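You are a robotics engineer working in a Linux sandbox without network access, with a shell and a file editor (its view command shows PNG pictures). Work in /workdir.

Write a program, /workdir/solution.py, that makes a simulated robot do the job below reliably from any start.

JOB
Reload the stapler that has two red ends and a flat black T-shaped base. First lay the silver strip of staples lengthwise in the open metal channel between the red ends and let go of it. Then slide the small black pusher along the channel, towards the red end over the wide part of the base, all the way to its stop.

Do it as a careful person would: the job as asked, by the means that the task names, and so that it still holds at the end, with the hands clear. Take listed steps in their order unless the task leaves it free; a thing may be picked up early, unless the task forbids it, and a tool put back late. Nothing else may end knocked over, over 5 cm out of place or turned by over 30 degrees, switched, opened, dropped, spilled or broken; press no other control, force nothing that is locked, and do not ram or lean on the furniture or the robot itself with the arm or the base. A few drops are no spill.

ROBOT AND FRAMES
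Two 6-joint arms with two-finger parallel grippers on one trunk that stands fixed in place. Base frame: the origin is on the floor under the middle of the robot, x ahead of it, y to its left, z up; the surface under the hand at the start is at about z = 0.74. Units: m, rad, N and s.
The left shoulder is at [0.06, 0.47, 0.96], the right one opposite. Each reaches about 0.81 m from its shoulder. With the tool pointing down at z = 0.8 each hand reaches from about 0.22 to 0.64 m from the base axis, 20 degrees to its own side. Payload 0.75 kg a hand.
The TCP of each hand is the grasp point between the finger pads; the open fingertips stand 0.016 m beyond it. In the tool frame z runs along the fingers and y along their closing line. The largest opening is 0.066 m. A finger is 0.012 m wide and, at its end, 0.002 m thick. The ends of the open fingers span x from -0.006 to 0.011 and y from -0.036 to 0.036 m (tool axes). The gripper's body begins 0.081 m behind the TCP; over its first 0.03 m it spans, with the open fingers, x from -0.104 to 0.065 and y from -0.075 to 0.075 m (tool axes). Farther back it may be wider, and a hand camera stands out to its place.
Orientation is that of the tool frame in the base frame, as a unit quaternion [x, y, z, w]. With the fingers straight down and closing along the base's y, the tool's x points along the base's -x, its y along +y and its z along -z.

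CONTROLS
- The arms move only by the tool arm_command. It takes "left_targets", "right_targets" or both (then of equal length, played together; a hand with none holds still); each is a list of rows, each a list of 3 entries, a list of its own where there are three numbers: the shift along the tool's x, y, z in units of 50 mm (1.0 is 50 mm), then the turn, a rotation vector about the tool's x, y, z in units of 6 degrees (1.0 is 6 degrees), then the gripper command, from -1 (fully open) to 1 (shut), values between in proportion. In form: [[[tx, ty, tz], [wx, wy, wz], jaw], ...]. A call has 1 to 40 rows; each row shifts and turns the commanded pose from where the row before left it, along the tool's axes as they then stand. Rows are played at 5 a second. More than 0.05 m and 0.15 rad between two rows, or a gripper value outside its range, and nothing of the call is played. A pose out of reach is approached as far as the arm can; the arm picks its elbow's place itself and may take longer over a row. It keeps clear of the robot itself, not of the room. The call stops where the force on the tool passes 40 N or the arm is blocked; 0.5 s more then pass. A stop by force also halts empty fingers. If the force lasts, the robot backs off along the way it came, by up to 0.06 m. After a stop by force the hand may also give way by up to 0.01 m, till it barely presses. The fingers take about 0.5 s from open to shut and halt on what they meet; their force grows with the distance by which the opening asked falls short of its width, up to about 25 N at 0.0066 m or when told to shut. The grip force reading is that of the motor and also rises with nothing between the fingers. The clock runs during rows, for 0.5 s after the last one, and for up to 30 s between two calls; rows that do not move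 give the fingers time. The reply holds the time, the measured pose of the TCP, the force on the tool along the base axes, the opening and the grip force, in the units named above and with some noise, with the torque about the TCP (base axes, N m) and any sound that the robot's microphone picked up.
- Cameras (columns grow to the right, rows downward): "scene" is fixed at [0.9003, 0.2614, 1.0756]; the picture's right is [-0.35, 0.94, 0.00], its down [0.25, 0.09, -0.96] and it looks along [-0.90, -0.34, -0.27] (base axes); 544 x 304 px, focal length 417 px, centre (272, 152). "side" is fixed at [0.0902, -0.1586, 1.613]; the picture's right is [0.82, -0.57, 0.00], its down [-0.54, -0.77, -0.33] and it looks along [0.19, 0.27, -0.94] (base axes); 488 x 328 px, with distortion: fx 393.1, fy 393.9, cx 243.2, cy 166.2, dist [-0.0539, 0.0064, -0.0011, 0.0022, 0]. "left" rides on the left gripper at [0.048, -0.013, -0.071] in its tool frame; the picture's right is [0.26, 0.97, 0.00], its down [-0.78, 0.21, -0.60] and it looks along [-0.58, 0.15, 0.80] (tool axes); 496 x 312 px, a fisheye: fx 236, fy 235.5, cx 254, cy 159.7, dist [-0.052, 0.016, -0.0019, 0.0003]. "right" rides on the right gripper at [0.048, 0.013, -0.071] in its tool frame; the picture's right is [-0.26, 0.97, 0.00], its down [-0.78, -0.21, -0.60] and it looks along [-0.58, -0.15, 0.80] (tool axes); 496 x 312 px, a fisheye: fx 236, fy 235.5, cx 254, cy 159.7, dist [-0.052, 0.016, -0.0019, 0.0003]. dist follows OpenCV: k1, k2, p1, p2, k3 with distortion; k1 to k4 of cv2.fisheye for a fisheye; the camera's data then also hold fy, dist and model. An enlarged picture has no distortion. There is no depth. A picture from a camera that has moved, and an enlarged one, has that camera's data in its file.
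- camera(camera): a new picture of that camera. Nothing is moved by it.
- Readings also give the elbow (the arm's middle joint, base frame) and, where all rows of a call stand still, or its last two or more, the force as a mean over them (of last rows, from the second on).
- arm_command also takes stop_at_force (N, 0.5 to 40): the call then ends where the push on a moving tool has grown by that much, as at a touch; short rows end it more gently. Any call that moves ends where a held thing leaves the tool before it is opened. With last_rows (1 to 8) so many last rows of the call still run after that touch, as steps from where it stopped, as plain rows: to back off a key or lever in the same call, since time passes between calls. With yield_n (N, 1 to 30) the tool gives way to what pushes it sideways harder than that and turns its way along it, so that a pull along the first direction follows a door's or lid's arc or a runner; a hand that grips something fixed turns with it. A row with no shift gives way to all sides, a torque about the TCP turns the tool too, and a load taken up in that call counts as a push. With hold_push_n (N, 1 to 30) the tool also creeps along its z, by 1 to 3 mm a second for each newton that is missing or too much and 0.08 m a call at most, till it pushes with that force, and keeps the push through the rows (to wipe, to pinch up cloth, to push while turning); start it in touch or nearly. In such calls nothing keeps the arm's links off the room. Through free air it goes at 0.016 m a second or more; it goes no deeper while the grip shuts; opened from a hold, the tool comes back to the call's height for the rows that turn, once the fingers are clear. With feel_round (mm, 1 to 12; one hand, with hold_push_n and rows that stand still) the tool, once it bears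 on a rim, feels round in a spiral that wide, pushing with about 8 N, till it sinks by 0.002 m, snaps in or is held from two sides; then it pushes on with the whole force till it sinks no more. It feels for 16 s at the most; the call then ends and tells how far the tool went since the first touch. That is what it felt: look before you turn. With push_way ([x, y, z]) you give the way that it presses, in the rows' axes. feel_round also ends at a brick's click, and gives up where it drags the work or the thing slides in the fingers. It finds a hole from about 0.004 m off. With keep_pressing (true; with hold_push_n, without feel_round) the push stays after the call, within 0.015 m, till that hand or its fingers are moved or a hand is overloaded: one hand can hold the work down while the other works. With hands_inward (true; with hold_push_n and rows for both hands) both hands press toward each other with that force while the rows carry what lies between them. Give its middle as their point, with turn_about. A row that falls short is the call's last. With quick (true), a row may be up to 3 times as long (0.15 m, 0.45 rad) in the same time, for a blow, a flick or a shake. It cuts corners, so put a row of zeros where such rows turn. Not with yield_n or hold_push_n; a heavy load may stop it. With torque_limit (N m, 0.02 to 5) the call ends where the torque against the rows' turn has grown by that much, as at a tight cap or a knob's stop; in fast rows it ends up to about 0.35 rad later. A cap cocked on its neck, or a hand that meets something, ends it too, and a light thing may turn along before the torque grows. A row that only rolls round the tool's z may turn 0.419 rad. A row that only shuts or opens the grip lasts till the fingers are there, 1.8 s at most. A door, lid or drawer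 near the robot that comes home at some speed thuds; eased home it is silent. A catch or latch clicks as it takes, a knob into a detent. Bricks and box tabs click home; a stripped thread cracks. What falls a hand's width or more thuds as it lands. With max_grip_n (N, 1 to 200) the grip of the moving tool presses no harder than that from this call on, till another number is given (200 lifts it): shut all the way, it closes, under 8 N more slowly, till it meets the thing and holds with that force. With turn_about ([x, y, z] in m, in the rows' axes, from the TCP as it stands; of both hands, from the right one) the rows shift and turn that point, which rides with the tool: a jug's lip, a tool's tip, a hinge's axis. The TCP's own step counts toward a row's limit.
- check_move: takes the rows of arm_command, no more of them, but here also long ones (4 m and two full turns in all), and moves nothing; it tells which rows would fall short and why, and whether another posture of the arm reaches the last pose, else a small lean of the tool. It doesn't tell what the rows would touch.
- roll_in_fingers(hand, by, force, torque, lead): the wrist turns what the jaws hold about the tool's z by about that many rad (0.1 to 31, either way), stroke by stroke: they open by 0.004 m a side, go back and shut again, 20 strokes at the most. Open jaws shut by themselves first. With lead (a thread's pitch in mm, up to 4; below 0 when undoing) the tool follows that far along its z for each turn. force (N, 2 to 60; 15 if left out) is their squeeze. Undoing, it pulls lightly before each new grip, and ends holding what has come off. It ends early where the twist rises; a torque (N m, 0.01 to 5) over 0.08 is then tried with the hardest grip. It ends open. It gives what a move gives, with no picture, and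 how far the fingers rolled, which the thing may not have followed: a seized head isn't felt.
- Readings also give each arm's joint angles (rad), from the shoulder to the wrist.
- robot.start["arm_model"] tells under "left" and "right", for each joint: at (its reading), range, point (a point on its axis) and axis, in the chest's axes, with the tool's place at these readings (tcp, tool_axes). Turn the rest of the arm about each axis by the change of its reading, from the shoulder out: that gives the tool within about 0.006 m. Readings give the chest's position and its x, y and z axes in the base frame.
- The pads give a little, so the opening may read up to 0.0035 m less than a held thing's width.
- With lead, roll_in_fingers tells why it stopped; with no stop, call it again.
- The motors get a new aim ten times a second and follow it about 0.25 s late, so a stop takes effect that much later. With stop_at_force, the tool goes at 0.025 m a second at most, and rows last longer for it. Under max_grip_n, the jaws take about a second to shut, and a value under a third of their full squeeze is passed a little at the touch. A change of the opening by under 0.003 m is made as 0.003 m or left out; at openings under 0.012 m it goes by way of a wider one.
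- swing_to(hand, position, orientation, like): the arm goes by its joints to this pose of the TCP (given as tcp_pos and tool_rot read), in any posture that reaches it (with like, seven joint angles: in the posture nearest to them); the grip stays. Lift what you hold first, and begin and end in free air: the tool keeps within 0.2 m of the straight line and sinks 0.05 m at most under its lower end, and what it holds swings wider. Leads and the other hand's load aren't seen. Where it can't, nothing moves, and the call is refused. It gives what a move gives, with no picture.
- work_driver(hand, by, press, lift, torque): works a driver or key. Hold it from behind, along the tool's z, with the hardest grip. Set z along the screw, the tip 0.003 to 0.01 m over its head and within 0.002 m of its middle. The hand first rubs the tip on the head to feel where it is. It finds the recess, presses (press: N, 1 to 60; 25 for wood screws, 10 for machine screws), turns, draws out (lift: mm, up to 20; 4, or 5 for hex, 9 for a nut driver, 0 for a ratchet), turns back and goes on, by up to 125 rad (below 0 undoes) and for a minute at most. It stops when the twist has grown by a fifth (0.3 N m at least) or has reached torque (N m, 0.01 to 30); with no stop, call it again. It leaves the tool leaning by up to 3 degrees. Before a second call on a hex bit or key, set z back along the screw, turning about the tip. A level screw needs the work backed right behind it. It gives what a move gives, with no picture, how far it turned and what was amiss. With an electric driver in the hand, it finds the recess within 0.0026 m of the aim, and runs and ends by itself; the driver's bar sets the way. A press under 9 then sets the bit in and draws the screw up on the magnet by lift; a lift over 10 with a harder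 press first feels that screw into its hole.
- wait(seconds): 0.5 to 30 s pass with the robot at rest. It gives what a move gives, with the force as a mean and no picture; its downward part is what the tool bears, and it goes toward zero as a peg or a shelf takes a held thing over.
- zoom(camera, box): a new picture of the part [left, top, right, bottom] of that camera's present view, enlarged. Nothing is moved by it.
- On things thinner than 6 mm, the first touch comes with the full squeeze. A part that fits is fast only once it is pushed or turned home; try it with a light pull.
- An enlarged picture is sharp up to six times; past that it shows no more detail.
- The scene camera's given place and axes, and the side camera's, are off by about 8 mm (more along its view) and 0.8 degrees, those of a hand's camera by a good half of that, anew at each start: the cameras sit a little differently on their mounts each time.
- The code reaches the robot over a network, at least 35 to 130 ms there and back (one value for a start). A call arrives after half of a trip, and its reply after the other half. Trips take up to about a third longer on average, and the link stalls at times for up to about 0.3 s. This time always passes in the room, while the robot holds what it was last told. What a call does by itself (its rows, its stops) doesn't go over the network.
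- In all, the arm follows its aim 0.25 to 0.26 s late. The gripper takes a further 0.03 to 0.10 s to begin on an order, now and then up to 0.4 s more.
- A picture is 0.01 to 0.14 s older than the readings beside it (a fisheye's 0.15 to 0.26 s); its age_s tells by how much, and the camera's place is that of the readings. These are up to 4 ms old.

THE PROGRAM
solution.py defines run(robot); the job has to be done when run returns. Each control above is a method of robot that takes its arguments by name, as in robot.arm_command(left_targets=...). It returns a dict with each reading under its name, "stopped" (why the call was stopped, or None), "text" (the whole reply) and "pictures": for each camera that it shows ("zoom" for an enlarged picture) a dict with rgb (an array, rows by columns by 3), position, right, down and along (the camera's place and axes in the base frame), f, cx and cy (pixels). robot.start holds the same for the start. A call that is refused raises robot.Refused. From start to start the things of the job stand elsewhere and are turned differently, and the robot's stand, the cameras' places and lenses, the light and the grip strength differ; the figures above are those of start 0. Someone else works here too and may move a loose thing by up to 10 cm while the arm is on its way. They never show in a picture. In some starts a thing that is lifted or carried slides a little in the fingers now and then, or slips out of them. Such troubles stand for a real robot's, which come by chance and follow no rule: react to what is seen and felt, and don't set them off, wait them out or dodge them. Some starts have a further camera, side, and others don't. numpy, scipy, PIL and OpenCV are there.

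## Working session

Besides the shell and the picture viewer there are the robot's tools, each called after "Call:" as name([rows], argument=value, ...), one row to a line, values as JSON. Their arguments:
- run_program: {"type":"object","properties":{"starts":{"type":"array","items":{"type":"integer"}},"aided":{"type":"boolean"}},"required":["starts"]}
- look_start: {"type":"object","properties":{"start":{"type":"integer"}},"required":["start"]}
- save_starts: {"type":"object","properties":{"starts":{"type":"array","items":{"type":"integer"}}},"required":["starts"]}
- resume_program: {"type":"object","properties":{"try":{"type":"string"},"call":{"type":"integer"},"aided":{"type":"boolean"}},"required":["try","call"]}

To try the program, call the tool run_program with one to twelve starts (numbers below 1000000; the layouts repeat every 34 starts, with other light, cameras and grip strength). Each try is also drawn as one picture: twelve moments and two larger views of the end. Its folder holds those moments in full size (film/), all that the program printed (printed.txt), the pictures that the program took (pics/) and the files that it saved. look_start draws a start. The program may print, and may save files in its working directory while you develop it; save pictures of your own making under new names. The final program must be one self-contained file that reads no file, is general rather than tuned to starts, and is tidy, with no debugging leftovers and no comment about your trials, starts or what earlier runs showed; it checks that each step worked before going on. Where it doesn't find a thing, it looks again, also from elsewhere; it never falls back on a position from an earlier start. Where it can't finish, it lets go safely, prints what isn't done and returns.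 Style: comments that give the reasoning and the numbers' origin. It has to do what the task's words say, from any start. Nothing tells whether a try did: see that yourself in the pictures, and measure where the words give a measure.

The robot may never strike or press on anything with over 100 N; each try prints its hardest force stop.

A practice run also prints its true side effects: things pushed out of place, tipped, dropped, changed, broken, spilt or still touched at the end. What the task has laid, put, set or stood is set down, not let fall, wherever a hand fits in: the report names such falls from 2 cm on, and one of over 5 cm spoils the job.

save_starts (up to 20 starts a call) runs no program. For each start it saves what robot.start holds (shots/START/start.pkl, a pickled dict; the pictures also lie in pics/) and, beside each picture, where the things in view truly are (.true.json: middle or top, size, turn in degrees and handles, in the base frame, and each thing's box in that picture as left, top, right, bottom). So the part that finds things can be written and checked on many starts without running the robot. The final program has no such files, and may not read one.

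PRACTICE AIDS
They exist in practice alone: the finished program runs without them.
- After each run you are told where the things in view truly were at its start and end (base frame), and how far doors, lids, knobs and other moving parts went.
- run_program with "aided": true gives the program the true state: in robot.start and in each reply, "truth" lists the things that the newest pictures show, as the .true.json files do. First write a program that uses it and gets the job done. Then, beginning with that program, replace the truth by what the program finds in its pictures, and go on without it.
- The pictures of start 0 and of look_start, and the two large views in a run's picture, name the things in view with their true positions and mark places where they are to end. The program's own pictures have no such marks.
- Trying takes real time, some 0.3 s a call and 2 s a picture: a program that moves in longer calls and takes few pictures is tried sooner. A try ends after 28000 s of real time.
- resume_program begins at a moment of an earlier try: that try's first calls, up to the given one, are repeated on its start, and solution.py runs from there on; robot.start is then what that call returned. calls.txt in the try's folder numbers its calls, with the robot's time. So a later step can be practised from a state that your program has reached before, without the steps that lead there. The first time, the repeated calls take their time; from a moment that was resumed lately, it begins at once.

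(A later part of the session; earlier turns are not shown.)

```bash
cd /workdir && cat src/b_vision.py
```

```text
# ------------------------------------------------------------------------------ pictures

def camera_pose(data):
    return frame(squared(np.c_[data["right"], data["down"], data["along"]]), data["position"])


class Picture:
    """An undistorted picture.  Its methods take points in the camera's frame."""

    def __init__(self, data, pose):
        self.pose, self.f = pose, data["f"]
        self.centre = np.array([data["cx"], data["cy"]]) - 0.5
        # In logarithms, exposure and colour cast drop out of differences; 15 damps dark grain.
        rgb = np.asarray(data["rgb"], np.float32) + 15
        self.light = np.log(rgb.mean(2))
        self.red = np.log(rgb[..., 0] / rgb[..., 1])
        self.red -= np.median(self.red)
        self.free = np.zeros_like(self.light)
        self.free[2:-2, 2:-2] = 1

    def pixels(self, points):
        return points[..., :2] / np.maximum(points[..., 2:], MM) * self.f + self.centre

    def sample(self, image, points):
        at = self.pixels(points).reshape(len(points), -1, 2).astype(np.float32)
        values = cv2.remap(image, at, None, cv2.INTER_LINEAR, borderMode=cv2.BORDER_REPLICATE)
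        return values.reshape(points.shape[:-1])

    def without(self, solids, margin):
        """The mask of free pixels, less these bodies and a margin round them."""
        free = self.free.copy()
        ring = np.array([(np.cos(a), np.sin(a), 0) for a in np.arange(8) * np.pi / 4])
        for solid in solids:
            depths = solid.corners[:, None, 2:]
            points = (solid.corners[:, None] + ring * (solid.radius + margin * depths / depths.max())).reshape(-1, 3)
            hull = cv2.convexHull(np.clip(self.pixels(points), -3e4, 3e4).astype(np.int32))
            cv2.fillConvexPoly(free, hull, 0)
        return free

    def hide(self, solids, margin):
        self.free = self.without(solids, margin)

    def shows(self, points):
        return self.sample(self.free, points) > 0.99

    def on_level(self, pixel, z):
        """Where a pixel's ray meets the height z (base frame)."""
        ray = self.pose[:3, :3] @ np.r_[(pixel - self.centre) / self.f, 1]
        return self.pose[:3, 3] + ray * (z - self.pose[2, 3]) / min(ray[2], -1e-3)


class Estimate:
    """A thing's pose in the camera's frame, held near a first guess.

    `spread` tells how far the guess may be off: three shifts and three turns in the frame
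    `pivot`.  `error` is the present correction, in units of that spread.
    """

    def __init__(self, guess, pivot, spread):
        self.pivot, self.rest = pivot, inv(pivot) @ guess
        self.spread, self.error = np.asarray(spread, float), np.zeros(6)

    def pose_at(self, error):
        step = error * self.spread
        return self.pivot @ frame(rotation(step[3:]), step[:3]) @ self.rest

    @property
    def pose(self):
        return self.pose_at(self.error)

    def fit(self, picture, points, seen, tangents, tolerance):
        """Bring model points onto lines that were seen (points and tangents, camera frame).

        Misses well beyond `tolerance` (px) count for little.  Returns the misses in px.
        """
        normals = unit(np.cross(seen, tangents))
        normals *= picture.f / (norm(normals[:, :2], axis=1) * seen[:, 2])[:, None]

        def misses(error):
            return (apply(self.pose_at(error), points) * normals).sum(1)

        for widen in (4, 2, 1, 1, 1):
            miss = misses(self.error)
            slope = np.array([(misses(self.error + 1e-4 * e) - miss) / 1e-4 for e in np.eye(6)])
            weighted = slope / (tolerance ** 2 + (miss / widen) ** 2)
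            self.error = self.error - np.linalg.solve(weighted @ slope.T + np.eye(6),
                                                      weighted @ miss + self.error)
        return misses(self.error)


def loose(metres, radians):
    return [metres] * 3 + [radians] * 3


def best_offsets(response, offsets):
    """Place (between the samples, by a parabola) and height of each row's highest peak."""
    before, here, after = response[:, :-2], response[:, 1:-1], response[:, 2:]
    peaks = np.where((here > before) & (here >= after), here, 0)
    at = np.arange(len(peaks)), peaks.argmax(1)
    bend = np.minimum(before[at] - 2 * here[at] + after[at], -1e-9)
    between = np.clip((before[at] - after[at]) / (2 * bend), -1, 1)
    return offsets[at[1] + 1] + between * (offsets[1] - offsets[0]), peaks[at]


# ------------------------------------------------------------------------------ outlines
# A model is a dict of outline samples by how they show: "dark" (lighter outside), "shade" (the
# same, but soft), "red" (less red outside) or "rim" (a thin light line).

def match_outline(picture, estimate, model_at, reaches):
    """Fit a model to the edges within each reach (px) in turn.

    Returns, by kind, which samples ended on an edge, well within the last reach.
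    """
    for reach in reaches:
        pose, model = estimate.pose, model_at(estimate.pose)
        kinds = np.concatenate([[kind] * len(part) for kind, part in model.items()])
        if len(kinds) < 12:
            return {kind: np.zeros(1, bool) for kind in model}
        points, tangents, outwards = np.concatenate(list(model.values())).transpose(1, 0, 2)
        at = apply(pose, points)
        at /= at[:, 2:]
        tangents, outwards = (v @ pose[:3, :3].T for v in (tangents, outwards))
        along = unit(tangents - at * tangents[:, 2:]) / picture.f
        across = np.cross(along, (0, 0, 1))
        across *= np.sign((across * (outwards - at * outwards[:, 2:])).sum(1))[:, None]
        offsets = np.arange(-reach - 3, reach + 3.1, 0.5)
        probes = (at[:, None, None] + across[:, None, None] * offsets[:, None, None]
                  + along[:, None, None] * np.arange(-2, 3)[:, None])
        light, red = (picture.sample(image, probes).mean(2) for image in (picture.light, picture.red))
        # Blur moves an edge's steepest point in the logarithm, but not in the light itself.
        light = np.exp(light - light.max(1, keepdims=True))
        response = np.select([kinds[:, None] == "rim", kinds[:, None] == "red"],
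                             [-8 * ndimage.gaussian_filter1d(light, 4, order=2),
                              -ndimage.gaussian_filter1d(red * light, 2, order=1)],
                             ndimage.gaussian_filter1d(light, 2, order=1))
        offset, strength = best_offsets(response[:, 5:-5], offsets[5:-5])
        found = strength > 0.015                           # a step of about a tenth
        seen = at + across * offset[:, None]
        tolerance = np.where(kinds == "shade", 25, max(0.6, reach / 5))
        miss = estimate.fit(picture, points[found], seen[found], along[found], tolerance[found])
        found[found] = abs(miss) < reach - 0.5
    return {kind: found[kinds == kind] for kind in model}


def search_outline(picture, estimate, model, bands):
    """Move an estimate that may be far off to where its model covers dark and red patches.

    Random poses are rated by the contrast between points a band inside and outside the
    outline, and drawn anew round the best ones while the band narrows.
    """
    random = np.random.default_rng(0)
    errors = random.normal(size=(3000, 6)) * 1.2
    for band in bands:
        steps = errors * estimate.spread
        turns = Rotation.from_rotvec(steps[:, 3:]).as_matrix()
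        score = -0.002 * (errors ** 2).sum(1)
        for kind, image, weight in (("dark", picture.light, 1), ("shade", picture.light, 0.4),
                                    ("red", -picture.red, 0.4)):
            if len(model.get(kind, ())):
                part = model[kind][::1 + len(model[kind]) // 100]
                pairs = np.r_[part[:, 0] + band * part[:, 2], part[:, 0] - band * part[:, 2]]
                pairs = apply(estimate.rest, pairs) @ turns.transpose(0, 2, 1) + steps[:, None, :3]
                pairs = apply(estimate.pivot, pairs).reshape(len(errors), 2, -1, 3)
                values = picture.sample(image, pairs)
                contrast = np.clip(values[:, 0] - values[:, 1], -0.2, 0.6)
                score += weight * np.where(picture.shows(pairs).all(1), contrast, 0.3).mean(1)
        best = errors[np.argsort(-score)[:50]]
        scatter = 0.3 * np.cov(best.T) + np.diag(np.r_[0.4 * band / estimate.spread[:3], 0, 0, 0] ** 2)
        errors = np.r_[best, np.repeat(best, 20, 0) + random.multivariate_normal(np.zeros(6), scatter, 1000)]
    estimate.error = best[0]


def stapler_model(picture, pose):
    """What shows of the stapler at this pose (camera frame)."""
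    eye = inv(pose)[:3, 3]

    def visible(samples, behind):
        free = picture.without([solid.moved(pose) for solid in behind], 2 * MM)
        return samples[picture.sample(free, apply(pose, samples[:, 0])) > 0.99]

    rims = np.array([((x, y, RIM_Z), (1, 0, 0), (0, 1, 0))
                     for x in np.arange(-88, 50, 3) * MM for y in (-RIM_Y, RIM_Y)])
    wide = visible(WIDE_BASE.outline(eye, 4 * MM), UPPER_PARTS + [STEM])
    stem = visible(STEM.outline(eye, 3 * MM), UPPER_PARTS + [WIDE_BASE])
    # A shadow lies under the base, and stands out by some mm round its wide part.  It shifts an
    # edge unless the base itself hides it from the camera.
    base, shaded = np.r_[wide, stem], np.r_[wide[:, 2, 2] < 0.3, stem[:, 2, 2] < -0.22]
    return {"dark": base[~shaded], "shade": base[shaded],
            "red": np.r_[visible(REAR_END.outline(eye, 3 * MM), [CHANNEL, TAB]),
                         visible(FRONT_END.outline(eye, 3 * MM), [CHANNEL, TAB])],
            "rim": visible(rims, [REAR_END, FRONT_END, TAB])}


def fit_stapler(picture, guess, pivot, spread):
    """The stapler's pose (camera frame) near a guess, or None if it isn't there."""
    def model(pose):
        return stapler_model(picture, pose)

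    best, best_share = None, 0.7
    for bands in ((11, 9, 7, 5, 3, 2), (6, 5, 4, 3, 2, 1.5), ()):
        estimate = Estimate(guess, pivot, spread)
        if bands:
            search_outline(picture, estimate, model(guess if best is None else best), np.array(bands) * MM)
        found = match_outline(picture, estimate, model, (10, 6, 4, 3, 3))
        edges = np.r_[found["dark"], found["red"]]
        if edges.sum() >= 40 and found["red"].sum() + 5 > 0.6 * len(found["red"]):
            # From the side, a rim merges with its wall, so the rims count for less.
            share = (edges.sum() + 0.3 * found["rim"].sum()) / (len(edges) + 0.3 * len(found["rim"]))
            if share > best_share:
                best, best_share = estimate.pose, share
    return best


def stapler_guesses(picture):
    """Poses (base frame) given by pairs of red patches, best first by how dark their T is."""
    red = (cv2.GaussianBlur(picture.red, (0, 0), 1) > 0.45).astype(np.uint8)
    _, _, stats, centres = cv2.connectedComponentsWithStats(red)
    centres = centres[1:][stats[1:, cv2.CC_STAT_AREA] > 25]
    rear, front = REAR_END.corners.mean(0), FRONT_END.corners.mean(0)
    rated = []
    for pixel_a, pixel_b in itertools.permutations(centres, 2):
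        a, b = picture.on_level(pixel_a, TABLE_Z + rear[2]), picture.on_level(pixel_b, TABLE_Z + front[2])
        if abs(norm(b - a) - norm(front - rear)) > 0.045 or norm(a[:2]) > 1:
            continue
        pose = (shift(*(a + b)[:2] / 2, TABLE_Z) @ turn(z=np.arctan2(b[1] - a[1], b[0] - a[0]))
                @ shift(-(rear + front)[0] / 2))
        seen = inv(picture.pose) @ pose
        model = stapler_model(picture, seen)
        dark = np.r_[model["dark"], model["shade"]]
        if len(dark) > 40:
            inside, outside = (picture.sample(picture.light, apply(seen, dark[:, 0] + band * dark[:, 2]))
                               for band in (-12 * MM, 12 * MM))
            rated.append((np.clip(outside - inside, -0.6, 0.6).mean(), pose))
    return [pose for contrast, pose in sorted(rated, key=lambda r: -r[0]) if contrast > 0.2]


def fit_pusher(picture, stapler):
    """How far the pusher has gone: where its black tab breaks the channel's bright middle line."""
    eye = inv(stapler)[:3, 3]
    travels = np.arange(-5, 52, 0.25) * MM
    contrasts = []
    for travel in travels:
        samples = TAB.moved(shift(travel)).outline(eye, 2 * MM)
        samples = samples[abs(samples[:, 0, 1]) < 4 * MM]
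        bands = samples[:, 2:] * np.array([[0.4], [0.8], [1.5], [2.5]]) * MM
        outside, inside = (picture.sample(picture.light, apply(stapler, samples[:, :1] + side * bands))
                           for side in (1, -1))
        contrasts.append((outside - inside).mean())
    return travels[np.argmax(contrasts)] if max(contrasts) > 0.15 else None


def fit_fingers(picture, guess, opening):
    """The tool's pose (camera frame) from the fingertips' outline, and the share that fits."""
    def model(pose):
        eye = inv(pose)[:3, 3]
        samples = np.concatenate([finger.outline(eye, MM) for finger in fingers(opening, 0.05)])
        samples = samples[samples[:, 0, 2] > TIP[2, 3] - 25 * MM]      # they curve farther up
        return {"dark": samples[picture.shows(apply(pose, samples[:, 0]))]}

    estimate = Estimate(guess, guess @ TIP, loose(6 * MM, 0.25 * DEG))  # the mount's stated error
    search_outline(picture, estimate, model(guess), np.geomspace(4, 0.5, 14) * MM)
    found = match_outline(picture, estimate, model, (16, 10, 6, 3, 2))
    return estimate.pose, found["dark"].mean()


# ------------------------------------------------------------------------------ the strip

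def level_view(picture, image, plane, xs, ys):
    """An image resampled on a plane (camera frame), and where the picture shows that plane."""
    points = apply(plane, grid(xs, ys))
    pixels_a_step = (xs[1] - xs[0]) * picture.f / norm(plane[:3, 3])
    smooth = cv2.GaussianBlur(image, (0, 0), max(0.3, 0.4 * pixels_a_step))
    return picture.sample(smooth, points), picture.shows(points)


def bar_scores(images, step, surround):
    """How well a strip-sized bar is filled, for each place and direction.

    `images(angle)` gives the evidence for a bar in that direction.  The bar is rated by the
    weaker ones of its five sections, less the evidence `surround` to its sides and past its ends.
    """
    angles = np.arange(0, 180, 5) * DEG
    scores = []
    for angle in angles:
        image = cv2.GaussianBlur(images(angle), (0, 0), 2.5 * MM / step)

        def at(along, across):
            x, y = rotation((0, 0, angle))[:2, :2] @ (along, across) / step
            return cv2.warpAffine(image, np.array([[1, 0, -y], [0, 1, -x]]), image.shape[::-1])

        places = np.linspace(-42, 42, 5) * MM
        sections = np.sort([at(x, 0) - np.maximum(at(x, surround), at(x, -surround)) for x in places], 0)
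        scores.append(sections[:4].mean(0) - 0.3 * (at(-62 * MM, 0) + at(62 * MM, 0)))
    return np.max(scores, 0), angles[np.argmax(scores, 0)]


def best_bars(score, angle, plane, xs, ys, least, count):
    """Poses of the highest peaks of `bar_scores`, 3 cm or more apart."""
    peak = (score == ndimage.maximum_filter(score, int(0.06 / (xs[1] - xs[0])))) & (score > least)
    order = np.argwhere(peak)[np.argsort(-score[peak])[:count]]
    return [plane @ shift(xs[i], ys[j]) @ turn(z=angle[i, j]) for i, j in order]


def strip_guesses(picture):
    """Poses (base frame) of strip-sized bars that stand out from the table within the arms' reach."""
    step = 3 * MM
    plane = shift(0.45, 0, TABLE_Z + STRIP_HEIGHT / 2)
    xs, ys = np.arange(-0.33, 0.33, step), np.arange(-0.7, 0.7, step)
    light, shown = level_view(picture, picture.light, inv(picture.pose) @ plane, xs, ys)
    red, _ = level_view(picture, picture.red, inv(picture.pose) @ plane, xs, ys)
    # A median over 7 cm wipes out the strip.  Evidence is what is grey, lies on light ground and
    # is darker or lighter than any ground near it, which leaves out the edges of large things.
    ground = cv2.medianBlur(np.uint8((light - 2.7) * 85), 23) / np.float32(85) + np.float32(2.7)
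    low, high = ndimage.minimum_filter(ground, 7), ndimage.maximum_filter(ground, 7)
    evidence = np.tanh(abs(light - light.clip(low, high)) / 0.3)
    evidence *= shown & (abs(red) < 0.25) & (low > np.percentile(ground[shown], 70) - 0.6)
    score, angle = bar_scores(lambda _: evidence, step, 25 * MM)
    return best_bars(score, angle, plane @ shift(z=STRIP_HEIGHT / 2), xs, ys, 0.01, 4)


def seam_guesses(picture, centre, radius):
    """Level poses (base frame) near `centre` at which the picture has the seams' rhythm."""
    step, thin = 0.5 * MM, 4
    size = cv2.getOptimalDFTSize(int((2 * radius + 0.13) / step / thin)) * thin
    xs = (np.arange(size) - size / 2) * step
    plane = shift(*centre)
    light, shown = level_view(picture, picture.light, inv(picture.pose) @ plane, xs, xs)
    # Closing fills thin dark lines but leaves plain edges alone.
    lines = cv2.morphologyEx(light, cv2.MORPH_BLACKHAT, np.ones((5, 5)))
    spectrum = np.fft.fft2(np.tanh(lines / 0.1) * shown)
    fx, fy = np.meshgrid(*[np.fft.fftfreq(size, step) * PITCH] * 2, indexing="ij")

    def rhythm(angle):
        # Wide enough for a scale that is 15 % off; folding the spectrum thins the result.
        band = spectrum * np.exp(-((fx - np.cos(angle)) ** 2 + (fy - np.sin(angle)) ** 2) / 0.06)
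        folded = band.reshape(thin, size // thin, thin, -1).mean((0, 2))
        return np.sqrt(abs(np.fft.ifft2(folded))).astype(np.float32)

    score, angle = bar_scores(rhythm, step * thin, 20 * MM)
    return best_bars(score, angle, plane, xs[::thin], xs[::thin], 0.01, 2)


def seam_depths(picture, pose, xs, ys):
    """How much darker than both its neighbours each place of the strip's top is (0 if hidden)."""
    light, shown = level_view(picture, picture.light, pose, xs, ys)
    light = ndimage.gaussian_filter(light, (0.15 * MM / (xs[1] - xs[0]), 0.4 * MM / (ys[1] - ys[0])))
    aside = int(round(1.1 * MM / (xs[1] - xs[0])))
    # A lamp's glare hides seams, too.
    shown &= ndimage.minimum_filter(light, (4 * aside + 1, 4 * aside + 1)) < picture.light.max() - 0.02
    before, after = np.roll(light, aside, 0), np.roll(light, -aside, 0)
    return ((before + after) / 2 - light - 0.4 * abs(before - after)) * shown, shown


def fit_strip(picture, guess, spread):
    """The strip's pose (camera frame) near a guess, from its seams; None if it isn't there."""
    estimate = Estimate(guess, guess, spread)
    step = 0.2 * MM
    xs, ys = np.arange(-400, 401) * step, np.arange(-80, 81) * step
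    middle = abs(ys) < 4 * MM

    def sideways(profiles):
        """The middle of the 12 mm band in profiles across the strip."""
        kernel = np.r_[-np.ones(10), np.ones(10), np.full(41, 0.3), np.ones(10), -np.ones(10)]
        return best_offsets(ndimage.correlate1d(profiles, kernel, mode="constant"), ys)[0]

    def fit(pose, points, seen, lengthwise, tolerance):
        tangents = np.where(np.array(lengthwise)[:, None], pose[:3, 0], pose[:3, 1])
        return estimate.fit(picture, points, apply(pose, seen), tangents, tolerance)

    # First the centre line, from where the rhythm is strong, whatever its phase.
    pose = estimate.pose
    depth, shown = seam_depths(picture, pose, xs, ys)
    places = np.array([x for x in SEAMS[2::4] if shown[np.searchsorted(xs, x), middle].all()])
    if len(places) < 2:
        return None
    waves = np.exp(2j * np.pi * xs / PITCH - ((xs - places[:, None]) / (6 * MM)) ** 2)
    points = np.c_[places, 0 * places, 0 * places]
    fit(pose, points, points + np.outer(sideways(abs(waves @ depth)), (0, 1, 0)), [True] * len(places), 1)

    # Then which seam is which: try every shift, scale and foreshortening of the row.  A seam
    # counts for a match, against it where it is missing, and not at all where it is hidden.
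    pose = estimate.pose
    depth, shown = seam_depths(picture, pose, xs, ys)
    profile, shown = depth[:, middle].mean(1), shown[:, middle].all(1)
    inside = shown & (abs(xs) < STRIP_LENGTH / 2)
    if inside.sum() * step < 7 * PITCH:
        return None
    typical = max(np.percentile(profile[inside], 90), 0.004)
    vote = (np.tanh(ndimage.maximum_filter1d(profile, 3).clip(0) / (0.7 * typical)) - 0.4) * shown
    slide, scale, taper = np.meshgrid(np.arange(-16, 16.1, 0.4) * MM, np.arange(0.8, 1.2, 0.008),
                                      np.arange(-2.4, 2.5, 0.2), sparse=True)
    rows = (slide[..., None] + scale[..., None] * SEAMS / (1 - taper[..., None] * SEAMS))
    score = vote[np.clip(np.rint((rows - xs[0]) / step).astype(int), 0, len(xs) - 1)].sum(-1)
    score -= 0.1 * ((slide / spread[0]) ** 2 + ((scale - 1) * norm(pose[:3, 3]) / spread[2]) ** 2 + taper ** 2)
    row = rows[np.unravel_index(score.argmax(), score.shape)]
    hit = np.interp(row, xs, vote) > 0
    if hit.sum() < 7:
        return None
    points, seen = (np.tile(np.outer(x[hit], (1, 0, 0)), (2, 1)) for x in (SEAMS, row))
    fit(pose, points, seen, [False] * hit.sum() + [True] * hit.sum(), 1)

    # Last, each seam's two halves and its ends.
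    near = np.arange(-7, 8)
    at_seams = np.rint((SEAMS - xs[0]) / step).astype(int)[:, None] + near
    for _ in range(3):
        pose = estimate.pose
        depth, shown = seam_depths(picture, pose, xs, ys)
        visible = shown[at_seams][:, :, middle].all((1, 2))
        seams, patches = SEAMS[visible], depth[at_seams[visible]]
        points, seen, strengths = [], [], []
        for y in (-3 * MM, 3 * MM):
            offset, strength = best_offsets(patches[:, :, abs(ys - y) < 2 * MM].mean(2), near * step)
            points.append(np.c_[seams, 0 * seams + y, 0 * seams])
            seen.append(points[-1] + np.outer(offset, (1, 0, 0)))
            strengths.append(strength)
        # The seams run on down the sides, so their middle shows a little below the top.
        points.append(np.c_[seams, 0 * seams, 0 * seams - 1.5 * MM])
        seen.append(np.c_[seams, sideways(patches[:, abs(near) <= 1].mean(1)), 0 * seams])
        clear = np.min(strengths, 0) > 0.2 * typical
        if clear.sum() < 7:
            return None
        points, seen = (np.concatenate([part[clear] for part in parts]) for parts in (points, seen))
        miss = fit(pose, points, seen, np.repeat([False, False, True], clear.sum()), 0.5)
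    # Grain would put its false seams anywhere within 1.4 mm; true ones lie within 0.3 mm.
    good = (abs(miss.reshape(3, -1)[:2]) * norm(pose[:3, 3]) / picture.f < 0.3 * MM).all(0).sum()
    return estimate.pose if good >= max(7, 0.6 * visible.sum()) else None
```

```bash
cd /workdir && cat src/c_arm.py
```

```text
# ------------------------------------------------------------------------------ the robot

class Setback(Exception):
    """A step did not go as planned; the job looks again and takes it up anew."""


class Camera:
    """A fixed camera, and what a hand's camera has in common with one."""

    def __init__(self, robot, name):
        self.robot, self.name = robot, name
        self.lens = robot.start["pictures"][name]

    @property
    def eye(self):
        return camera_pose(self.lens)

    def overview(self):
        return Picture(self.robot.camera(camera=self.name)["pictures"][self.name], self.eye)

    def look_at(self, points):
        """An enlarged picture of these points, as far as they lie within 43 degrees of its axis."""
        lens, points = self.lens, apply(inv(self.eye), points)
        off_axis = np.minimum(np.arctan2(norm(points[:, :2], axis=1), points[:, 2]), 43 * DEG)
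        radius = off_axis if lens.get("model") == "fisheye" else np.tan(off_axis)
        pixels = unit(points[:, :2]) * radius[:, None] * lens["f"] + (lens["cx"], lens["cy"])
        size = np.array(np.shape(lens["rgb"])[1::-1])
        low = np.clip(pixels.min(0), 0, size - 60)
        box = np.r_[low, np.clip(pixels.max(0), low + 60, size)].astype(int).tolist()
        return Picture(self.robot.zoom(camera=self.name, box=box)["pictures"]["zoom"], self.eye)

    def locate(self, seen, expected):
        """The pose of a thing that is `seen` in the camera's frame."""
        pose = levelled(self.eye @ seen)
        pose[2, 3] = expected[2, 3]
        return pose


class Arm(Camera):
    """One arm with its gripper and camera.

    `read` is the tool's pose by the motors and `aim` the pose last commanded.  `pose` is the
    reading turned by `skew`, the error in its orientation as far as the camera has shown it.
    `mount` is the camera's pose in the tool frame, and `held` that of the strip in the fingers.
    """

    def __init__(self, robot, side):
        super().__init__(robot, side)
        start = robot.start
        model = start["arm_model"][side]
        chest = frame(squared(np.transpose(start["chest axes"])), start["chest position"])
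        self.used = np.any(model["axis"], axis=1)          # one of the seven entries is a blank
        self.axes = unit(np.array(model["axis"])[self.used]) @ chest[:3, :3].T
        self.pivots = apply(chest, np.array(model["point"])[self.used])
        self.limits = np.array(model["range"])[self.used].T
        self.limits[0, 4] = 0.1                            # a straight wrist would have to flip
        self.first_joints = np.array(model["at"])[self.used]
        self.first_pose = chest @ frame(squared(np.transpose(model["tool_axes"])), model["tcp"])
        self.note(start)
        self.aim, self.jaw, self.skew, self.held = self.read, -1.0, np.eye(3), None
        self.mount = inv(self.read) @ camera_pose(self.lens)
        # Friction halts each joint short of its aim, by 1 cm at the tool for the shoulder.  These
        # are typical lags for falling and for rising angles; each free move corrects them.
        self.lags = np.outer((-1, 1), (2.5, 15, 9, 3, 3, 2)) * 1e-3

    def note(self, reply):
        self.read = frame(Rotation.from_quat(reply[self.name + "_tool_rot"]).as_matrix(),
                          reply[self.name + "_tcp_pos"])
        # The angles are rounded to half a millimetre at the tool; the pose gives them finer.
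        self.joints = self.solve(self.read, np.array(reply[self.name + "_joint angles"])[self.used])
        self.opening = reply[self.name + "_grip_width"]

    @property
    def pose(self):
        return frame(self.skew @ self.read[:3, :3], self.read[:3, 3])

    def as_read(self, pose):
        return frame(self.skew.T @ pose[:3, :3], pose[:3, 3])

    @property
    def gripping(self):
        """Shut on something as wide as the strip, less the 3.5 mm that the pads may give."""
        return self.jaw == 1 and STRIP_HEIGHT - 4 * MM < self.opening < STRIP_WIDTH + 3 * MM

    # ---- looking

    @property
    def eye(self):
        return self.pose @ self.mount

    def overview(self):
        return self.look_at(apply(self.eye, [(-1, 0, 1), (1, 0, 1), (0, -1, 1), (0, 0.4, 1)]))

    def look_at(self, points, mask_fingers=True):
        picture = super().look_at(points)
        if mask_fingers:
            picture.hide([finger.moved(inv(self.mount)) for finger in fingers(self.opening, 0.085)], 1.2 * MM)
        return picture

    def locate(self, seen, expected):
        """The pose of a thing that is `seen` in the camera's frame.

        Things lie level and keep their heading, so what seems otherwise is put down to the
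        hand's skew, unless it is more than twice the 6 degrees that the readings may be off.
        """
        skew = levelled(expected)[:3, :3] @ (self.read @ self.mount @ seen)[:3, :3].T
        if norm(rotvec(skew)) < 13 * DEG:
            self.skew = skew
        return self.eye @ seen

    # ---- kinematics

    def forward(self, joints):
        """The tool's pose and its Jacobian."""
        link, axes, pivots = np.eye(4), [], []
        for axis, pivot, angle in zip(self.axes, self.pivots, joints - self.first_joints):
            axes.append(link[:3, :3] @ axis)
            pivots.append(apply(link, pivot))
            spin = rotation(axis * angle)
            link = link @ frame(spin, pivot - spin @ pivot)
        tool = link @ self.first_pose
        return tool, np.c_[np.cross(axes, tool[:3, 3] - np.array(pivots)), axes].T

    def solve(self, goal, joints):
        """The joint angles near `joints` that bring the reading to `goal`, or closest to it."""
        for _ in range(25):
            tool, jacobian = self.forward(joints)
            # The roll is kept apart so that the last joint takes all of it, however large.
            local = tool[:3, :3].T @ goal[:3, :3]
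            roll = np.arctan2(local[1, 0] - local[0, 1], local[0, 0] + local[1, 1])
            miss = np.r_[goal[:3, 3] - tool[:3, 3], np.cross(tool[:3, 2], goal[:3, 2])]
            if norm(miss) + abs(roll) < 2e-5:
                break
            step = np.linalg.solve(jacobian.T @ jacobian + 1e-5 * np.eye(6), jacobian.T @ miss)
            joints = joints + step / max(1, abs(step).max() / 0.3)
            joints[5] += roll * (jacobian[3:, 5] @ tool[:3, 2])
        return joints

    def slack(self, goal, joints):
        """How far (rad) these angles keep from their limits; below 0 if they miss `goal`."""
        if norm(difference(self.forward(joints)[0], goal)) > MM:
            return -1.0
        return min((joints - self.limits[0]).min(), (self.limits[1] - joints).min())

    def ease(self, pose):
        """The joints' slack at a pose, reached by any roll of the wrist."""
        goal = self.as_read(pose)
        joints = self.solve(goal, self.joints)
        joints[5] = (joints[5] + np.pi) % (2 * np.pi) - np.pi
        return self.slack(goal, joints)

    def route(self, goal, stride):
        """Joint angles, row by row, for a straight way to `goal` that starts and ends gently."""
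        axes, way = self.read[:3, :3], goal[:3, 3] - self.read[:3, 3]
        tilt = np.cross(axes[:, 2], goal[:3, 2])
        tilt = unit(tilt) * np.arctan2(norm(tilt), axes[:, 2] @ goal[:3, 2])
        short = heading((rotation(tilt) @ axes).T @ goal[:3, :3])
        for roll in (short, short - np.sign(short) * 2 * np.pi):       # the long way, if the wrist must
            count = int(np.ceil(np.pi / 2 * max(norm(way) / stride, np.hypot(roll, norm(tilt)) / 0.1)))
            route = [self.joints]
            for part in np.sin(np.linspace(0, np.pi / 2, count + 2)[1:]) ** 2:
                pose = frame(rotation(tilt * part) @ axes, self.read[:3, 3] + way * part) @ turn(z=roll * part)
                route.append(self.solve(pose, route[-1]))
                if self.slack(pose, route[-1]) < 0.02:
                    break
            else:
                return route
        raise Setback(f"the {self.name} hand does not reach {goal[:3, 3].round(3)}")

    # ---- moving

    def play(self, aims):
        """Command these poses, one a row."""
        for first in range(0, len(aims), 40):
            rows, aim = [], self.aim
            for pose in aims[first:first + 40]:
                step, aim = inv(aim) @ pose, pose
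                rows.append([(step[:3, 3] / 0.05).tolist(), (rotvec(step[:3, :3]) / (6 * DEG)).tolist(),
                             self.jaw])
            reply = self.robot.arm_command(**{self.name + "_targets": rows})
            self.note(reply)
            trouble = reply["stopped"] or "; ".join(key for key in reply if "out of reach" in key)
            self.aim = self.read if trouble else aim
            if trouble:
                raise Setback(f"the {self.name} arm stopped: {trouble}")

    def move(self, pose, stride=0.025, press=0.0):
        """Go straight to a pose, by at most `stride` a row, leading each joint by its lag.

        With `press`, the whole way is commanded that much lower, to bear on something.
        """
        route = self.route(self.as_read(pose), stride)
        lead = self.solve(self.aim, self.joints) - self.joints
        sense, farthest, aims = np.zeros(6), self.joints, []
        for joints in route[1:]:
            moving = abs(joints - farthest) > 0.001        # less is below the motors' resolution
            sense = np.where(moving, np.sign(joints - farthest), sense)
            farthest = np.where(moving | ((joints - farthest) * sense > 0), joints, farthest)
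            lead = np.select([sense < 0, sense > 0], list(self.lags), lead)
            if not aims:
                aims.append(self.joints + 0.7 * lead)      # take up the play, so that all start together
            aims.append(farthest + lead)
        self.play([shift(z=-press) @ self.forward(joints)[0] for joints in aims])
        if not press:
            for lags, moved in zip(self.lags, (sense < 0, sense > 0)):
                lags[moved] += 0.7 * (np.clip(aims[-1] - self.joints, -0.035, 0.035) - lags)[moved]

    def open_to(self, opening):
        self.jaw = float(np.clip(1 - 2 * opening / FULL_OPENING, -1, 1))
        self.play([self.aim] * 3)
```

```bash
cd /workdir && cat src/d_job.py
```

```text
# ------------------------------------------------------------------------------ the job

HALF_TURN = turn(z=np.pi)
TIP_ENDS = apply(TIP, [(-5 * MM, 0, 0), (5 * MM, 0, 0)])
STRIP_ENDS = np.array([(x, 0, -STRIP_HEIGHT) for x in (-STRIP_LENGTH / 2, STRIP_LENGTH / 2)])
BITE = 6.2 * MM                 # how far the fingertips' lowest corner reaches below the strip's top
GRASP_OPENING = 24 * MM         # 6 mm a side for the error of the last step down
CLEAR_Z = TABLE_Z + 0.14        # fingertips over the robot's plate and all that is on the table
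# How far a thing may be from where it is expected: on arrival, and after a short move.
ROUGHLY, CLOSELY = loose(15 * MM, 4 * DEG), loose(4 * MM, 1.5 * DEG)
# In the stapler's frame: the strip midway between the pusher and the front end, and places on
# the wide base where one hand can leave it for the other.
IN_CHANNEL = shift(-20 * MM, 0, FLOOR_Z + STRIP_HEIGHT)
ON_BASE = [shift(x * MM, y * MM, BASE_Z + STRIP_HEIGHT) for x in (55, 90) for y in (-85, -60, 60, 85)]

Plan = collections.namedtuple("Plan", "cost arm strip grasp hold target")
LEANS = np.array([8, 0, 16, 24, -8, -16]) * DEG
TILTS = np.array([0, 8, -8, 16, -16, 24, -24]) * DEG
HAND_POINTS = np.concatenate([solid.edge_points() for solid in HAND + fingers(GRASP_OPENING, 0.06)])


def cheapest(plans):
    return min(plans, key=lambda plan: plan.cost)


def pointing_down(x, y, z, yaw=0.0, lean=0.0):
    """The tool's pose with its tips at a point, its x heading `yaw` and its tips leaning that way."""
    return shift(x, y, z) @ turn(z=yaw) @ turn(x=np.pi) @ turn(y=lean) @ inv(TIP)


def raised(pose, height):
    return shift(z=height) @ pose


class Job:
    """The steps of the job.

    `stapler` and `strip` are their poses as last seen.  While a hand holds the strip, `errand`
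    is the plan that it follows and `taken_at` the reading at which it closed.
    """

    def __init__(self, robot):
        self.arms = [Arm(robot, side) for side in ("left", "right")]
        self.cameras = [Camera(robot, name) for name in ("scene", "side") if name in robot.start["pictures"]]
        self.uncalibrated = list(self.arms)
        self.stapler = self.strip = self.errand = self.taken_at = None
        self.loaded = self.closed = False
        self.setbacks_in_hand = 0

    # ---- getting about

    def rise(self, arm):
        height = CLEAR_Z - (arm.pose @ TIP)[2, 3]
        if height > 0.015:
            arm.move(raised(arm.pose, height), 0.02)

    def park(self, arm, yaw=np.pi):
        """Out to its own side, where it neither hides the things nor meets the other hand."""
        pose = pointing_down(0.33, 0.45 if arm.name == "left" else -0.45, TABLE_Z + 0.2, yaw)
        if apart(arm.read, pose) > 0.02:
            self.rise(arm)
            arm.skew = np.eye(3)
            arm.move(pose)

    def hover(self, arm, pose):
        """Bring an empty hand to a pose, over everything, with the other hand out of the way."""
        for other in self.arms:
            if other is not arm:
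                self.park(other)
        if apart(arm.pose, pose) > 0.03:
            self.rise(arm)
            height = CLEAR_Z - (pose @ TIP)[2, 3]
            if height > 0.03:
                arm.move(raised(pose, height))
        arm.move(pose)

    def calibrate(self, arm):
        """Find where the camera sits on the hand; it takes a light ground behind both fingers."""
        fits = []
        for yaw in np.array([180, 145, 215, 110, 250]) * DEG:
            self.park(arm, yaw)
            corners = np.concatenate([finger.grown(8 * MM) for finger in fingers(arm.opening, 0.012)])
            picture = arm.look_at(apply(arm.pose, corners), mask_fingers=False)
            fits.append(fit_fingers(picture, inv(arm.mount), arm.opening))
            if fits[-1][1] > 0.92:
                break
        tool, share = max(fits, key=lambda fit: fit[1])
        if share < 0.7:
            raise Setback(f"the {arm.name} camera does not make out its fingers")
        arm.mount = inv(tool)

    # ---- finding the things

    def viewpoints(self, near):
        """The fixed cameras, then the hands' cameras over all the table, beginning at a pose."""
        yield from self.cameras
        if self.errand:
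            yield self.errand.arm
            return
        places = list(itertools.product((0.27, 0.45), (0.25, 0.05, -0.15, 0.45, -0.35)))
        for x, y in sorted(places, key=lambda place: 0 if near is None else norm(near[:2, 3] - place)):
            arm = self.arms[y < 0]
            self.hover(arm, pointing_down(x, y, TABLE_Z + 0.17, np.pi))
            yield arm

    def view_stapler(self, camera, guess, margin):
        corners = np.concatenate([solid.grown(margin) for solid in STAPLER])
        return camera.look_at(apply(guess, corners))

    def find_stapler(self):
        for camera in self.viewpoints(self.stapler):
            for guess in stapler_guesses(camera.overview()) + [self.stapler] * (self.stapler is not None):
                picture = self.view_stapler(camera, guess, 0.02)
                seen = fit_stapler(picture, inv(picture.pose) @ guess, inv(picture.pose) @ guess, ROUGHLY)
                if seen is not None:
                    self.stapler = camera.locate(seen, guess)
                    return
        raise Setback("the stapler is nowhere to be seen")

    def see_stapler(self, arm, spread=CLOSELY):
        """Take the stapler's pose, and that of a held strip, from the hand's camera."""
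        picture = self.view_stapler(arm, self.stapler, 2 * spread[0])
        if arm.held is not None:
            self.see_held(arm)
            picture.hide([STRIP.moved(inv(arm.mount) @ arm.held)], 1.5 * MM)
        seen = fit_stapler(picture, inv(picture.pose) @ self.stapler, inv(arm.mount), spread)
        if seen is None:
            raise Setback("the stapler is not where it was")
        self.stapler = arm.locate(seen, self.stapler)

    def seek_strip(self, camera, centre, radius):
        """The strip's pose in the camera's frame, if it lies within `radius` of a point."""
        reach = np.array([-1, 1]) * (radius + STRIP_LENGTH / 2)
        picture = camera.look_at(centre + grid(reach, reach).reshape(-1, 3))
        # It lies on the table or on the base, or, near the channel, also up there.
        for height in (BASE_Z, RIM_Z)[:1 + int(self.from_channel(centre) < radius + 0.03)]:
            for guess in seam_guesses(picture, np.r_[centre[:2], TABLE_Z + height], radius):
                seen = fit_strip(picture, inv(picture.pose) @ guess, ROUGHLY)
                if seen is not None:
                    return seen
        return None

    def from_channel(self, point):
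        return CHANNEL.distance(apply(inv(self.stapler), point) * (1, 1, 0) + (0, 0, RIM_Z))

    def find_strip(self):
        for camera in self.viewpoints(self.strip):
            places = [(guess[:3, 3], 0.025) for guess in strip_guesses(camera.overview())]
            if camera in self.arms:
                places.insert(0, (np.r_[camera.pose[:2, 3], TABLE_Z], 0.12))
            for centre, radius in places:
                seen = self.seek_strip(camera, centre, radius)
                if seen is not None:
                    self.strip = levelled(camera.eye @ seen)
                    self.strip[2, 3] = max(self.strip[2, 3], TABLE_Z + STRIP_HEIGHT)
                    return
        raise Setback("the strip of staples is nowhere to be seen")

    def see_strip(self, arm):
        picture = arm.look_at(apply(self.strip, STRIP.grown(0.016)))
        seen = fit_strip(picture, inv(picture.pose) @ self.strip, CLOSELY)
        if seen is None:
            raise Setback("the strip is not where it was")
        self.strip = arm.locate(seen, self.strip)

    def see_held(self, arm):
        """The strip may slide along in the fingers, or pivot between their tips."""
        if not arm.gripping:
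            raise Setback(f"the fingers, {arm.opening / MM:.0f} mm apart, do not hold the strip")
        picture = arm.look_at(apply(arm.pose @ arm.held, STRIP.grown(0.016)))
        for pitch in np.array([0, -15, 15]) * DEG:
            guess = inv(arm.mount) @ TIP @ turn(y=pitch) @ inv(TIP) @ arm.held
            seen = fit_strip(picture, guess, (6 * MM, MM, 2 * MM, 2 * DEG, 6 * DEG, 2 * DEG))
            if seen is not None:
                arm.held = arm.mount @ seen
                return
        raise Setback("the strip does not show in the fingers")

    # ---- planning

    def room(self, points):
        """How far points keep from the stapler's upper parts and from the robot's plate."""
        at_stapler = apply(inv(self.stapler), points)
        # The plate is known by the readings only, hence 6 mm less.
        return min(PLATE.distance(points).min() - 6 * MM,
                   min(solid.distance(at_stapler).min() for solid in UPPER_PARTS if solid is not CHANNEL))

    def strain(self, arm, tool):
        """How badly a pose suits an arm: 0 with ample reach and room, infinite with none."""
        room = self.room(apply(tool, HAND_POINTS))
        if room < 2 * MM or arm.ease(tool) < 0.13:
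            return np.inf
        ease = min(arm.ease(tool), arm.ease(raised(tool, 0.08)))
        return np.inf if ease < 0.13 else 10 * max(0, 0.33 - ease) + 100 * max(0, 0.02 - room)

    def grasps(self, strip, tilts=(0,)):
        """Plans without a target: for each arm and each way to hold the strip, the best way in."""
        plans = []
        for arm, slide, lean in itertools.product(self.arms, (0, -0.02, 0.02), LEANS):
            hold = pointing_down(slide, 0, 5 * MM * np.sin(abs(lean)) - BITE, 0, lean)
            best = Plan(np.inf, *[None] * 5)
            for tilt, pose in itertools.product(tilts, (strip, strip @ HALF_TURN)):
                # Leaning a little brings the camera over the strip; held in its middle, it hangs
                # level; tilted jaws roll it over by as much.
                cost = 2 * abs(lean - LEANS[0]) + 60 * abs(slide) + 36 * tilt ** 2
                if cost < best.cost:
                    grasp = shift(z=12 * MM * abs(tilt) - BITE) @ turn(x=tilt) @ shift(z=BITE) @ hold
                    best = cheapest([best, Plan(cost + self.strain(arm, pose @ grasp), arm, pose, grasp, hold, None)])
            plans.append(best)
        return sorted(plans, key=lambda plan: plan.cost)

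    def transfer(self, grasps, target):
        """The best of these grasps by which to bring the strip to a target in the stapler's frame."""
        best = Plan(np.inf, *[None] * 5)
        for plan, pose in itertools.product(grasps, (target, target @ HALF_TURN)):
            # The camera looks along the strip's -x, and should have the front end before it.
            cost = plan.cost + (pose[0, 0] * (0.04 - pose[0, 3]) > 0)
            if cost < best.cost:
                cost += self.strain(plan.arm, self.stapler @ pose @ plan.hold)
                best = cheapest([best, plan._replace(cost=cost, target=pose)])
        return best

    def plan(self):
        """Into the channel if one hand reaches both; else onto the base, for a second grasp."""
        grasps = self.grasps(self.strip, TILTS)
        plan = self.transfer(grasps, IN_CHANNEL)
        least = plan.cost - 3
        for spot in ON_BASE if grasps[0].cost < least else ():
            first = self.transfer(grasps, spot)
            if first.cost < least:
                cost = first.cost + self.transfer(self.grasps(self.stapler @ spot), IN_CHANNEL).cost
                if cost < least:
                    plan, least = first, cost
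        if plan.arm is None:
            raise Setback("neither hand can get at the strip and bring it to the stapler")
        self.strip = plan.strip
        return plan

    # ---- moving the strip

    def steer(self, arm, goal, look, within):
        """Move until a picture shows the held strip's ends, or else the fingertips, at `goal()`.

        `within` is the error (mm) allowed along the hand's x, across it and in height.
        """
        def miss():
            points = TIP_ENDS if arm.held is None else apply(arm.held, STRIP_ENDS)
            error = (apply(arm.pose, points) - apply(goal(), points)) @ levelled(goal())[:3, :3]
            return (abs(error) / MM / within).max()

        for _ in range(6):
            for _ in range(5):
                arm.move(goal(), 0.008)
                if miss() < 0.8:
                    break
            look(arm)
            if miss() < 1:
                return
        raise Setback(f"the {arm.name} hand does not settle where it should")

    def approach(self):
        """Bring a hand over the strip, and return the plan by which it is to take it."""
        for _ in range(4):
            plan = self.plan()
            arm = plan.arm
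            self.hover(arm, raised(self.strip, 0.11) @ plan.grasp)
            seen = self.seek_strip(arm, self.strip[:3, 3], 0.04)
            if seen is None:
                seen = self.seek_strip(arm, self.strip[:3, 3], 0.12)
            if seen is None:
                raise Setback("the strip is not where it was")
            if (arm.eye @ seen)[:3, 0] @ self.strip[:3, 0] < 0:
                seen = seen @ HALF_TURN
            self.strip = arm.locate(seen, self.strip)
            if apart(plan.strip, self.strip) < 0.03 and self.strain(arm, self.strip @ plan.grasp) < plan.cost + 0.5:
                return plan
        raise Setback("the strip does not keep still")

    def pick(self, plan):
        arm = plan.arm

        def above(height):
            return lambda: self.strip @ shift(z=height) @ plan.grasp

        self.steer(arm, above(0.05), self.see_strip, (12, 12, 12))
        arm.open_to(GRASP_OPENING)
        self.steer(arm, above(0.014), self.see_strip, (5, 2.5, 4))
        self.steer(arm, above(0), self.see_strip, (6, 3, 1.3))
        self.errand, self.taken_at, self.setbacks_in_hand = plan, arm.read, 0
        arm.held = inv(arm.pose) @ self.strip
        arm.held[1, 3] = 0                                 # the jaws centre it
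        arm.open_to(0)
        if arm.gripping:
            lifted = raised(arm.pose, 0.035)
            self.steer(arm, lambda: lifted, self.see_held, (15, 15, 7))
        else:
            self.see_held(arm)

    def place(self, arm, target):
        """Carry the strip to a target in the stapler's frame and let go of it there."""
        def over(height):
            """The tool's pose with the strip's underside this far above the stapler's feet."""
            return self.stapler @ shift(z=height + STRIP_HEIGHT - target[2, 3]) @ target @ inv(arm.held)

        def release(height):
            lowest = target[2, 3] - STRIP_HEIGHT + 1.5 * MM
            if target[2, 3] > FLOOR_Z:
                tips = apply(inv(self.stapler) @ over(0), TIP_ENDS)[:, 2].min()
                lowest = max(lowest, RIM_Z + 0.5 * MM - tips)
            return over(lowest + height)

        high = over(0.078)
        start = arm.pose
        way = (high @ arm.held - start @ arm.held)[:3, 3] * (1, 1, 0)
        parts = np.linspace(0, 1, 50)
        centres = apply(inv(self.stapler), (start @ arm.held)[:3, 3] + np.outer(parts, way))
        near = np.min([solid.distance(centres) for solid in UPPER_PARTS], 0) < 0.085
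        part = parts[near.argmax()] if near.any() else 1
        if part > 0:
            low = shift(*(part - 1) * way) @ high
            arm.move(raised(low, (start @ arm.held - low @ arm.held)[2, 3] + 0.008), 0.02)
        arm.move(raised(arm.pose, max(0, (high @ arm.held - arm.pose @ arm.held)[2, 3])), 0.015)
        arm.move(high, 0.02)
        self.see_stapler(arm, ROUGHLY)
        self.steer(arm, lambda: release(0.025), self.see_stapler, (6, 4, 4))
        if target[2, 3] > FLOOR_Z:
            self.steer(arm, lambda: release(0.009), self.see_stapler, (6, 1.3, 3))
            self.steer(arm, lambda: release(0), self.see_stapler, (8, 2.2, 1.8))
        else:
            self.steer(arm, lambda: release(0), self.see_held, (10, 10, 2))
        self.let_go(arm)

    def let_go(self, arm):
        """Open a little, rise clear and only then open wide."""
        if arm.held is not None:
            self.strip, arm.held, self.errand = arm.pose @ arm.held, None, None
        if arm.jaw == 1:
            arm.open_to(arm.opening + 12 * MM)
        self.rise(arm)
        if arm.jaw > -1:
            arm.open_to(FULL_OPENING)

    def put_back(self, arm):
        back = frame(arm.skew @ self.taken_at[:3, :3], self.taken_at[:3, 3])
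        height = max(arm.pose[2, 3] - back[2, 3], 0)
        arm.move(raised(back, height), 0.02)
        arm.move(raised(back, 2 * MM), 0.008)

    # ---- the pusher

    def behind_tab(self, travel, height=0.0):
        return self.stapler @ pointing_down(travel - 108.5 * MM, 0, 60 * MM + height, np.pi, -24 * DEG)

    def inspect(self):
        """Look into the channel; returns the hand that looked and the pusher's travel."""
        overlook = self.stapler @ pointing_down(-0.09, 0, 0.14, np.pi)
        arm = max(self.arms, key=lambda arm: min(arm.ease(overlook), arm.ease(self.behind_tab(TRAVEL))))
        self.hover(arm, overlook)
        self.see_stapler(arm, ROUGHLY)
        picture = arm.look_at(apply(self.stapler, CHANNEL.grown(0.012)))
        stapler = inv(picture.pose) @ self.stapler
        travel = fit_pusher(picture, stapler)
        self.loaded = False
        for x in (0, 0.02, -0.02):
            seen = fit_strip(picture, stapler @ shift(x) @ IN_CHANNEL, (0.012, 0.003, 0.008, DEG, 4 * DEG, 2 * DEG))
            if seen is not None:
                self.strip = picture.pose @ seen
                ends = apply(inv(stapler) @ seen, STRIP_ENDS)
                self.loaded = bool((abs(ends[:, 1:] - (0, FLOOR_Z)) < 5 * MM).all())
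                break
        self.closed = self.loaded and travel is not None and travel > TRAVEL - 2 * MM
        return arm, travel

    def push(self, arm, travel):
        if travel is None:
            raise Setback("the pusher does not show")
        arm.open_to(4 * MM)
        self.steer(arm, lambda: self.behind_tab(travel - 0.015, 0.03), self.see_stapler, (5, 5, 5))
        self.steer(arm, lambda: self.behind_tab(travel - 0.012), self.see_stapler, (5, 2, 3))
        self.steer(arm, lambda: self.behind_tab(TRAVEL + 2 * MM), self.see_stapler, (3, 4, 4))
        arm.move(self.behind_tab(TRAVEL - 0.012, 0.005), 0.008)
        self.let_go(arm)

    # ---- the whole

    def advance(self, lost):
        """Do the next step, as the things now stand.  If `lost`, look for the strip first."""
        while self.uncalibrated:
            self.calibrate(self.uncalibrated[0])
            del self.uncalibrated[0]
        if lost or self.errand:
            self.find_stapler()
        if self.errand:
            self.place(self.errand.arm, self.errand.target)
            return
        if self.strip is None or lost and self.from_channel(self.strip[:3, 3]) > 0.03:
            self.find_strip()
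        if self.from_channel(self.strip[:3, 3]) <= 0.03:
            arm, travel = self.inspect()
            if self.loaded:
                if not self.closed:
                    self.push(arm, travel)
                return
            seen = self.seek_strip(arm, self.strip[:3, 3], 0.1)
            if seen is None:
                self.find_strip()
            else:
                self.strip = arm.eye @ seen
        self.pick(self.approach())

    def recover(self, give_up=False):
        """Get the hands clear after a setback; a strip that is still held gets three tries."""
        for arm in self.arms:
            if arm.held is not None and arm.gripping:
                self.setbacks_in_hand += 1
                if self.setbacks_in_hand < 3 and not give_up:
                    continue
                self.put_back(arm)
            self.let_go(arm)


def run(robot):
    job = Job(robot)
    setbacks, lost = 0, True
    for _ in range(40):
        try:
            if lost:
                job.recover()
            job.advance(lost)
            lost = False
        except (Setback, robot.Refused) as setback:
            print("Setback:", setback)
            setbacks, lost = setbacks + 1, True
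        if job.closed or setbacks == 14:
            break
    try:
        job.recover(give_up=True)
        for arm in job.arms:
            job.park(arm)
    except (Setback, robot.Refused) as setback:
        print("The hands are not clear:", setback)
    if job.closed:
        print("Done: the strip lies in the channel and the pusher is at its stop.")
    else:
        print("Not done:", "" if job.loaded else "the strip is not in the channel, and", "the pusher is not at its stop.")
```

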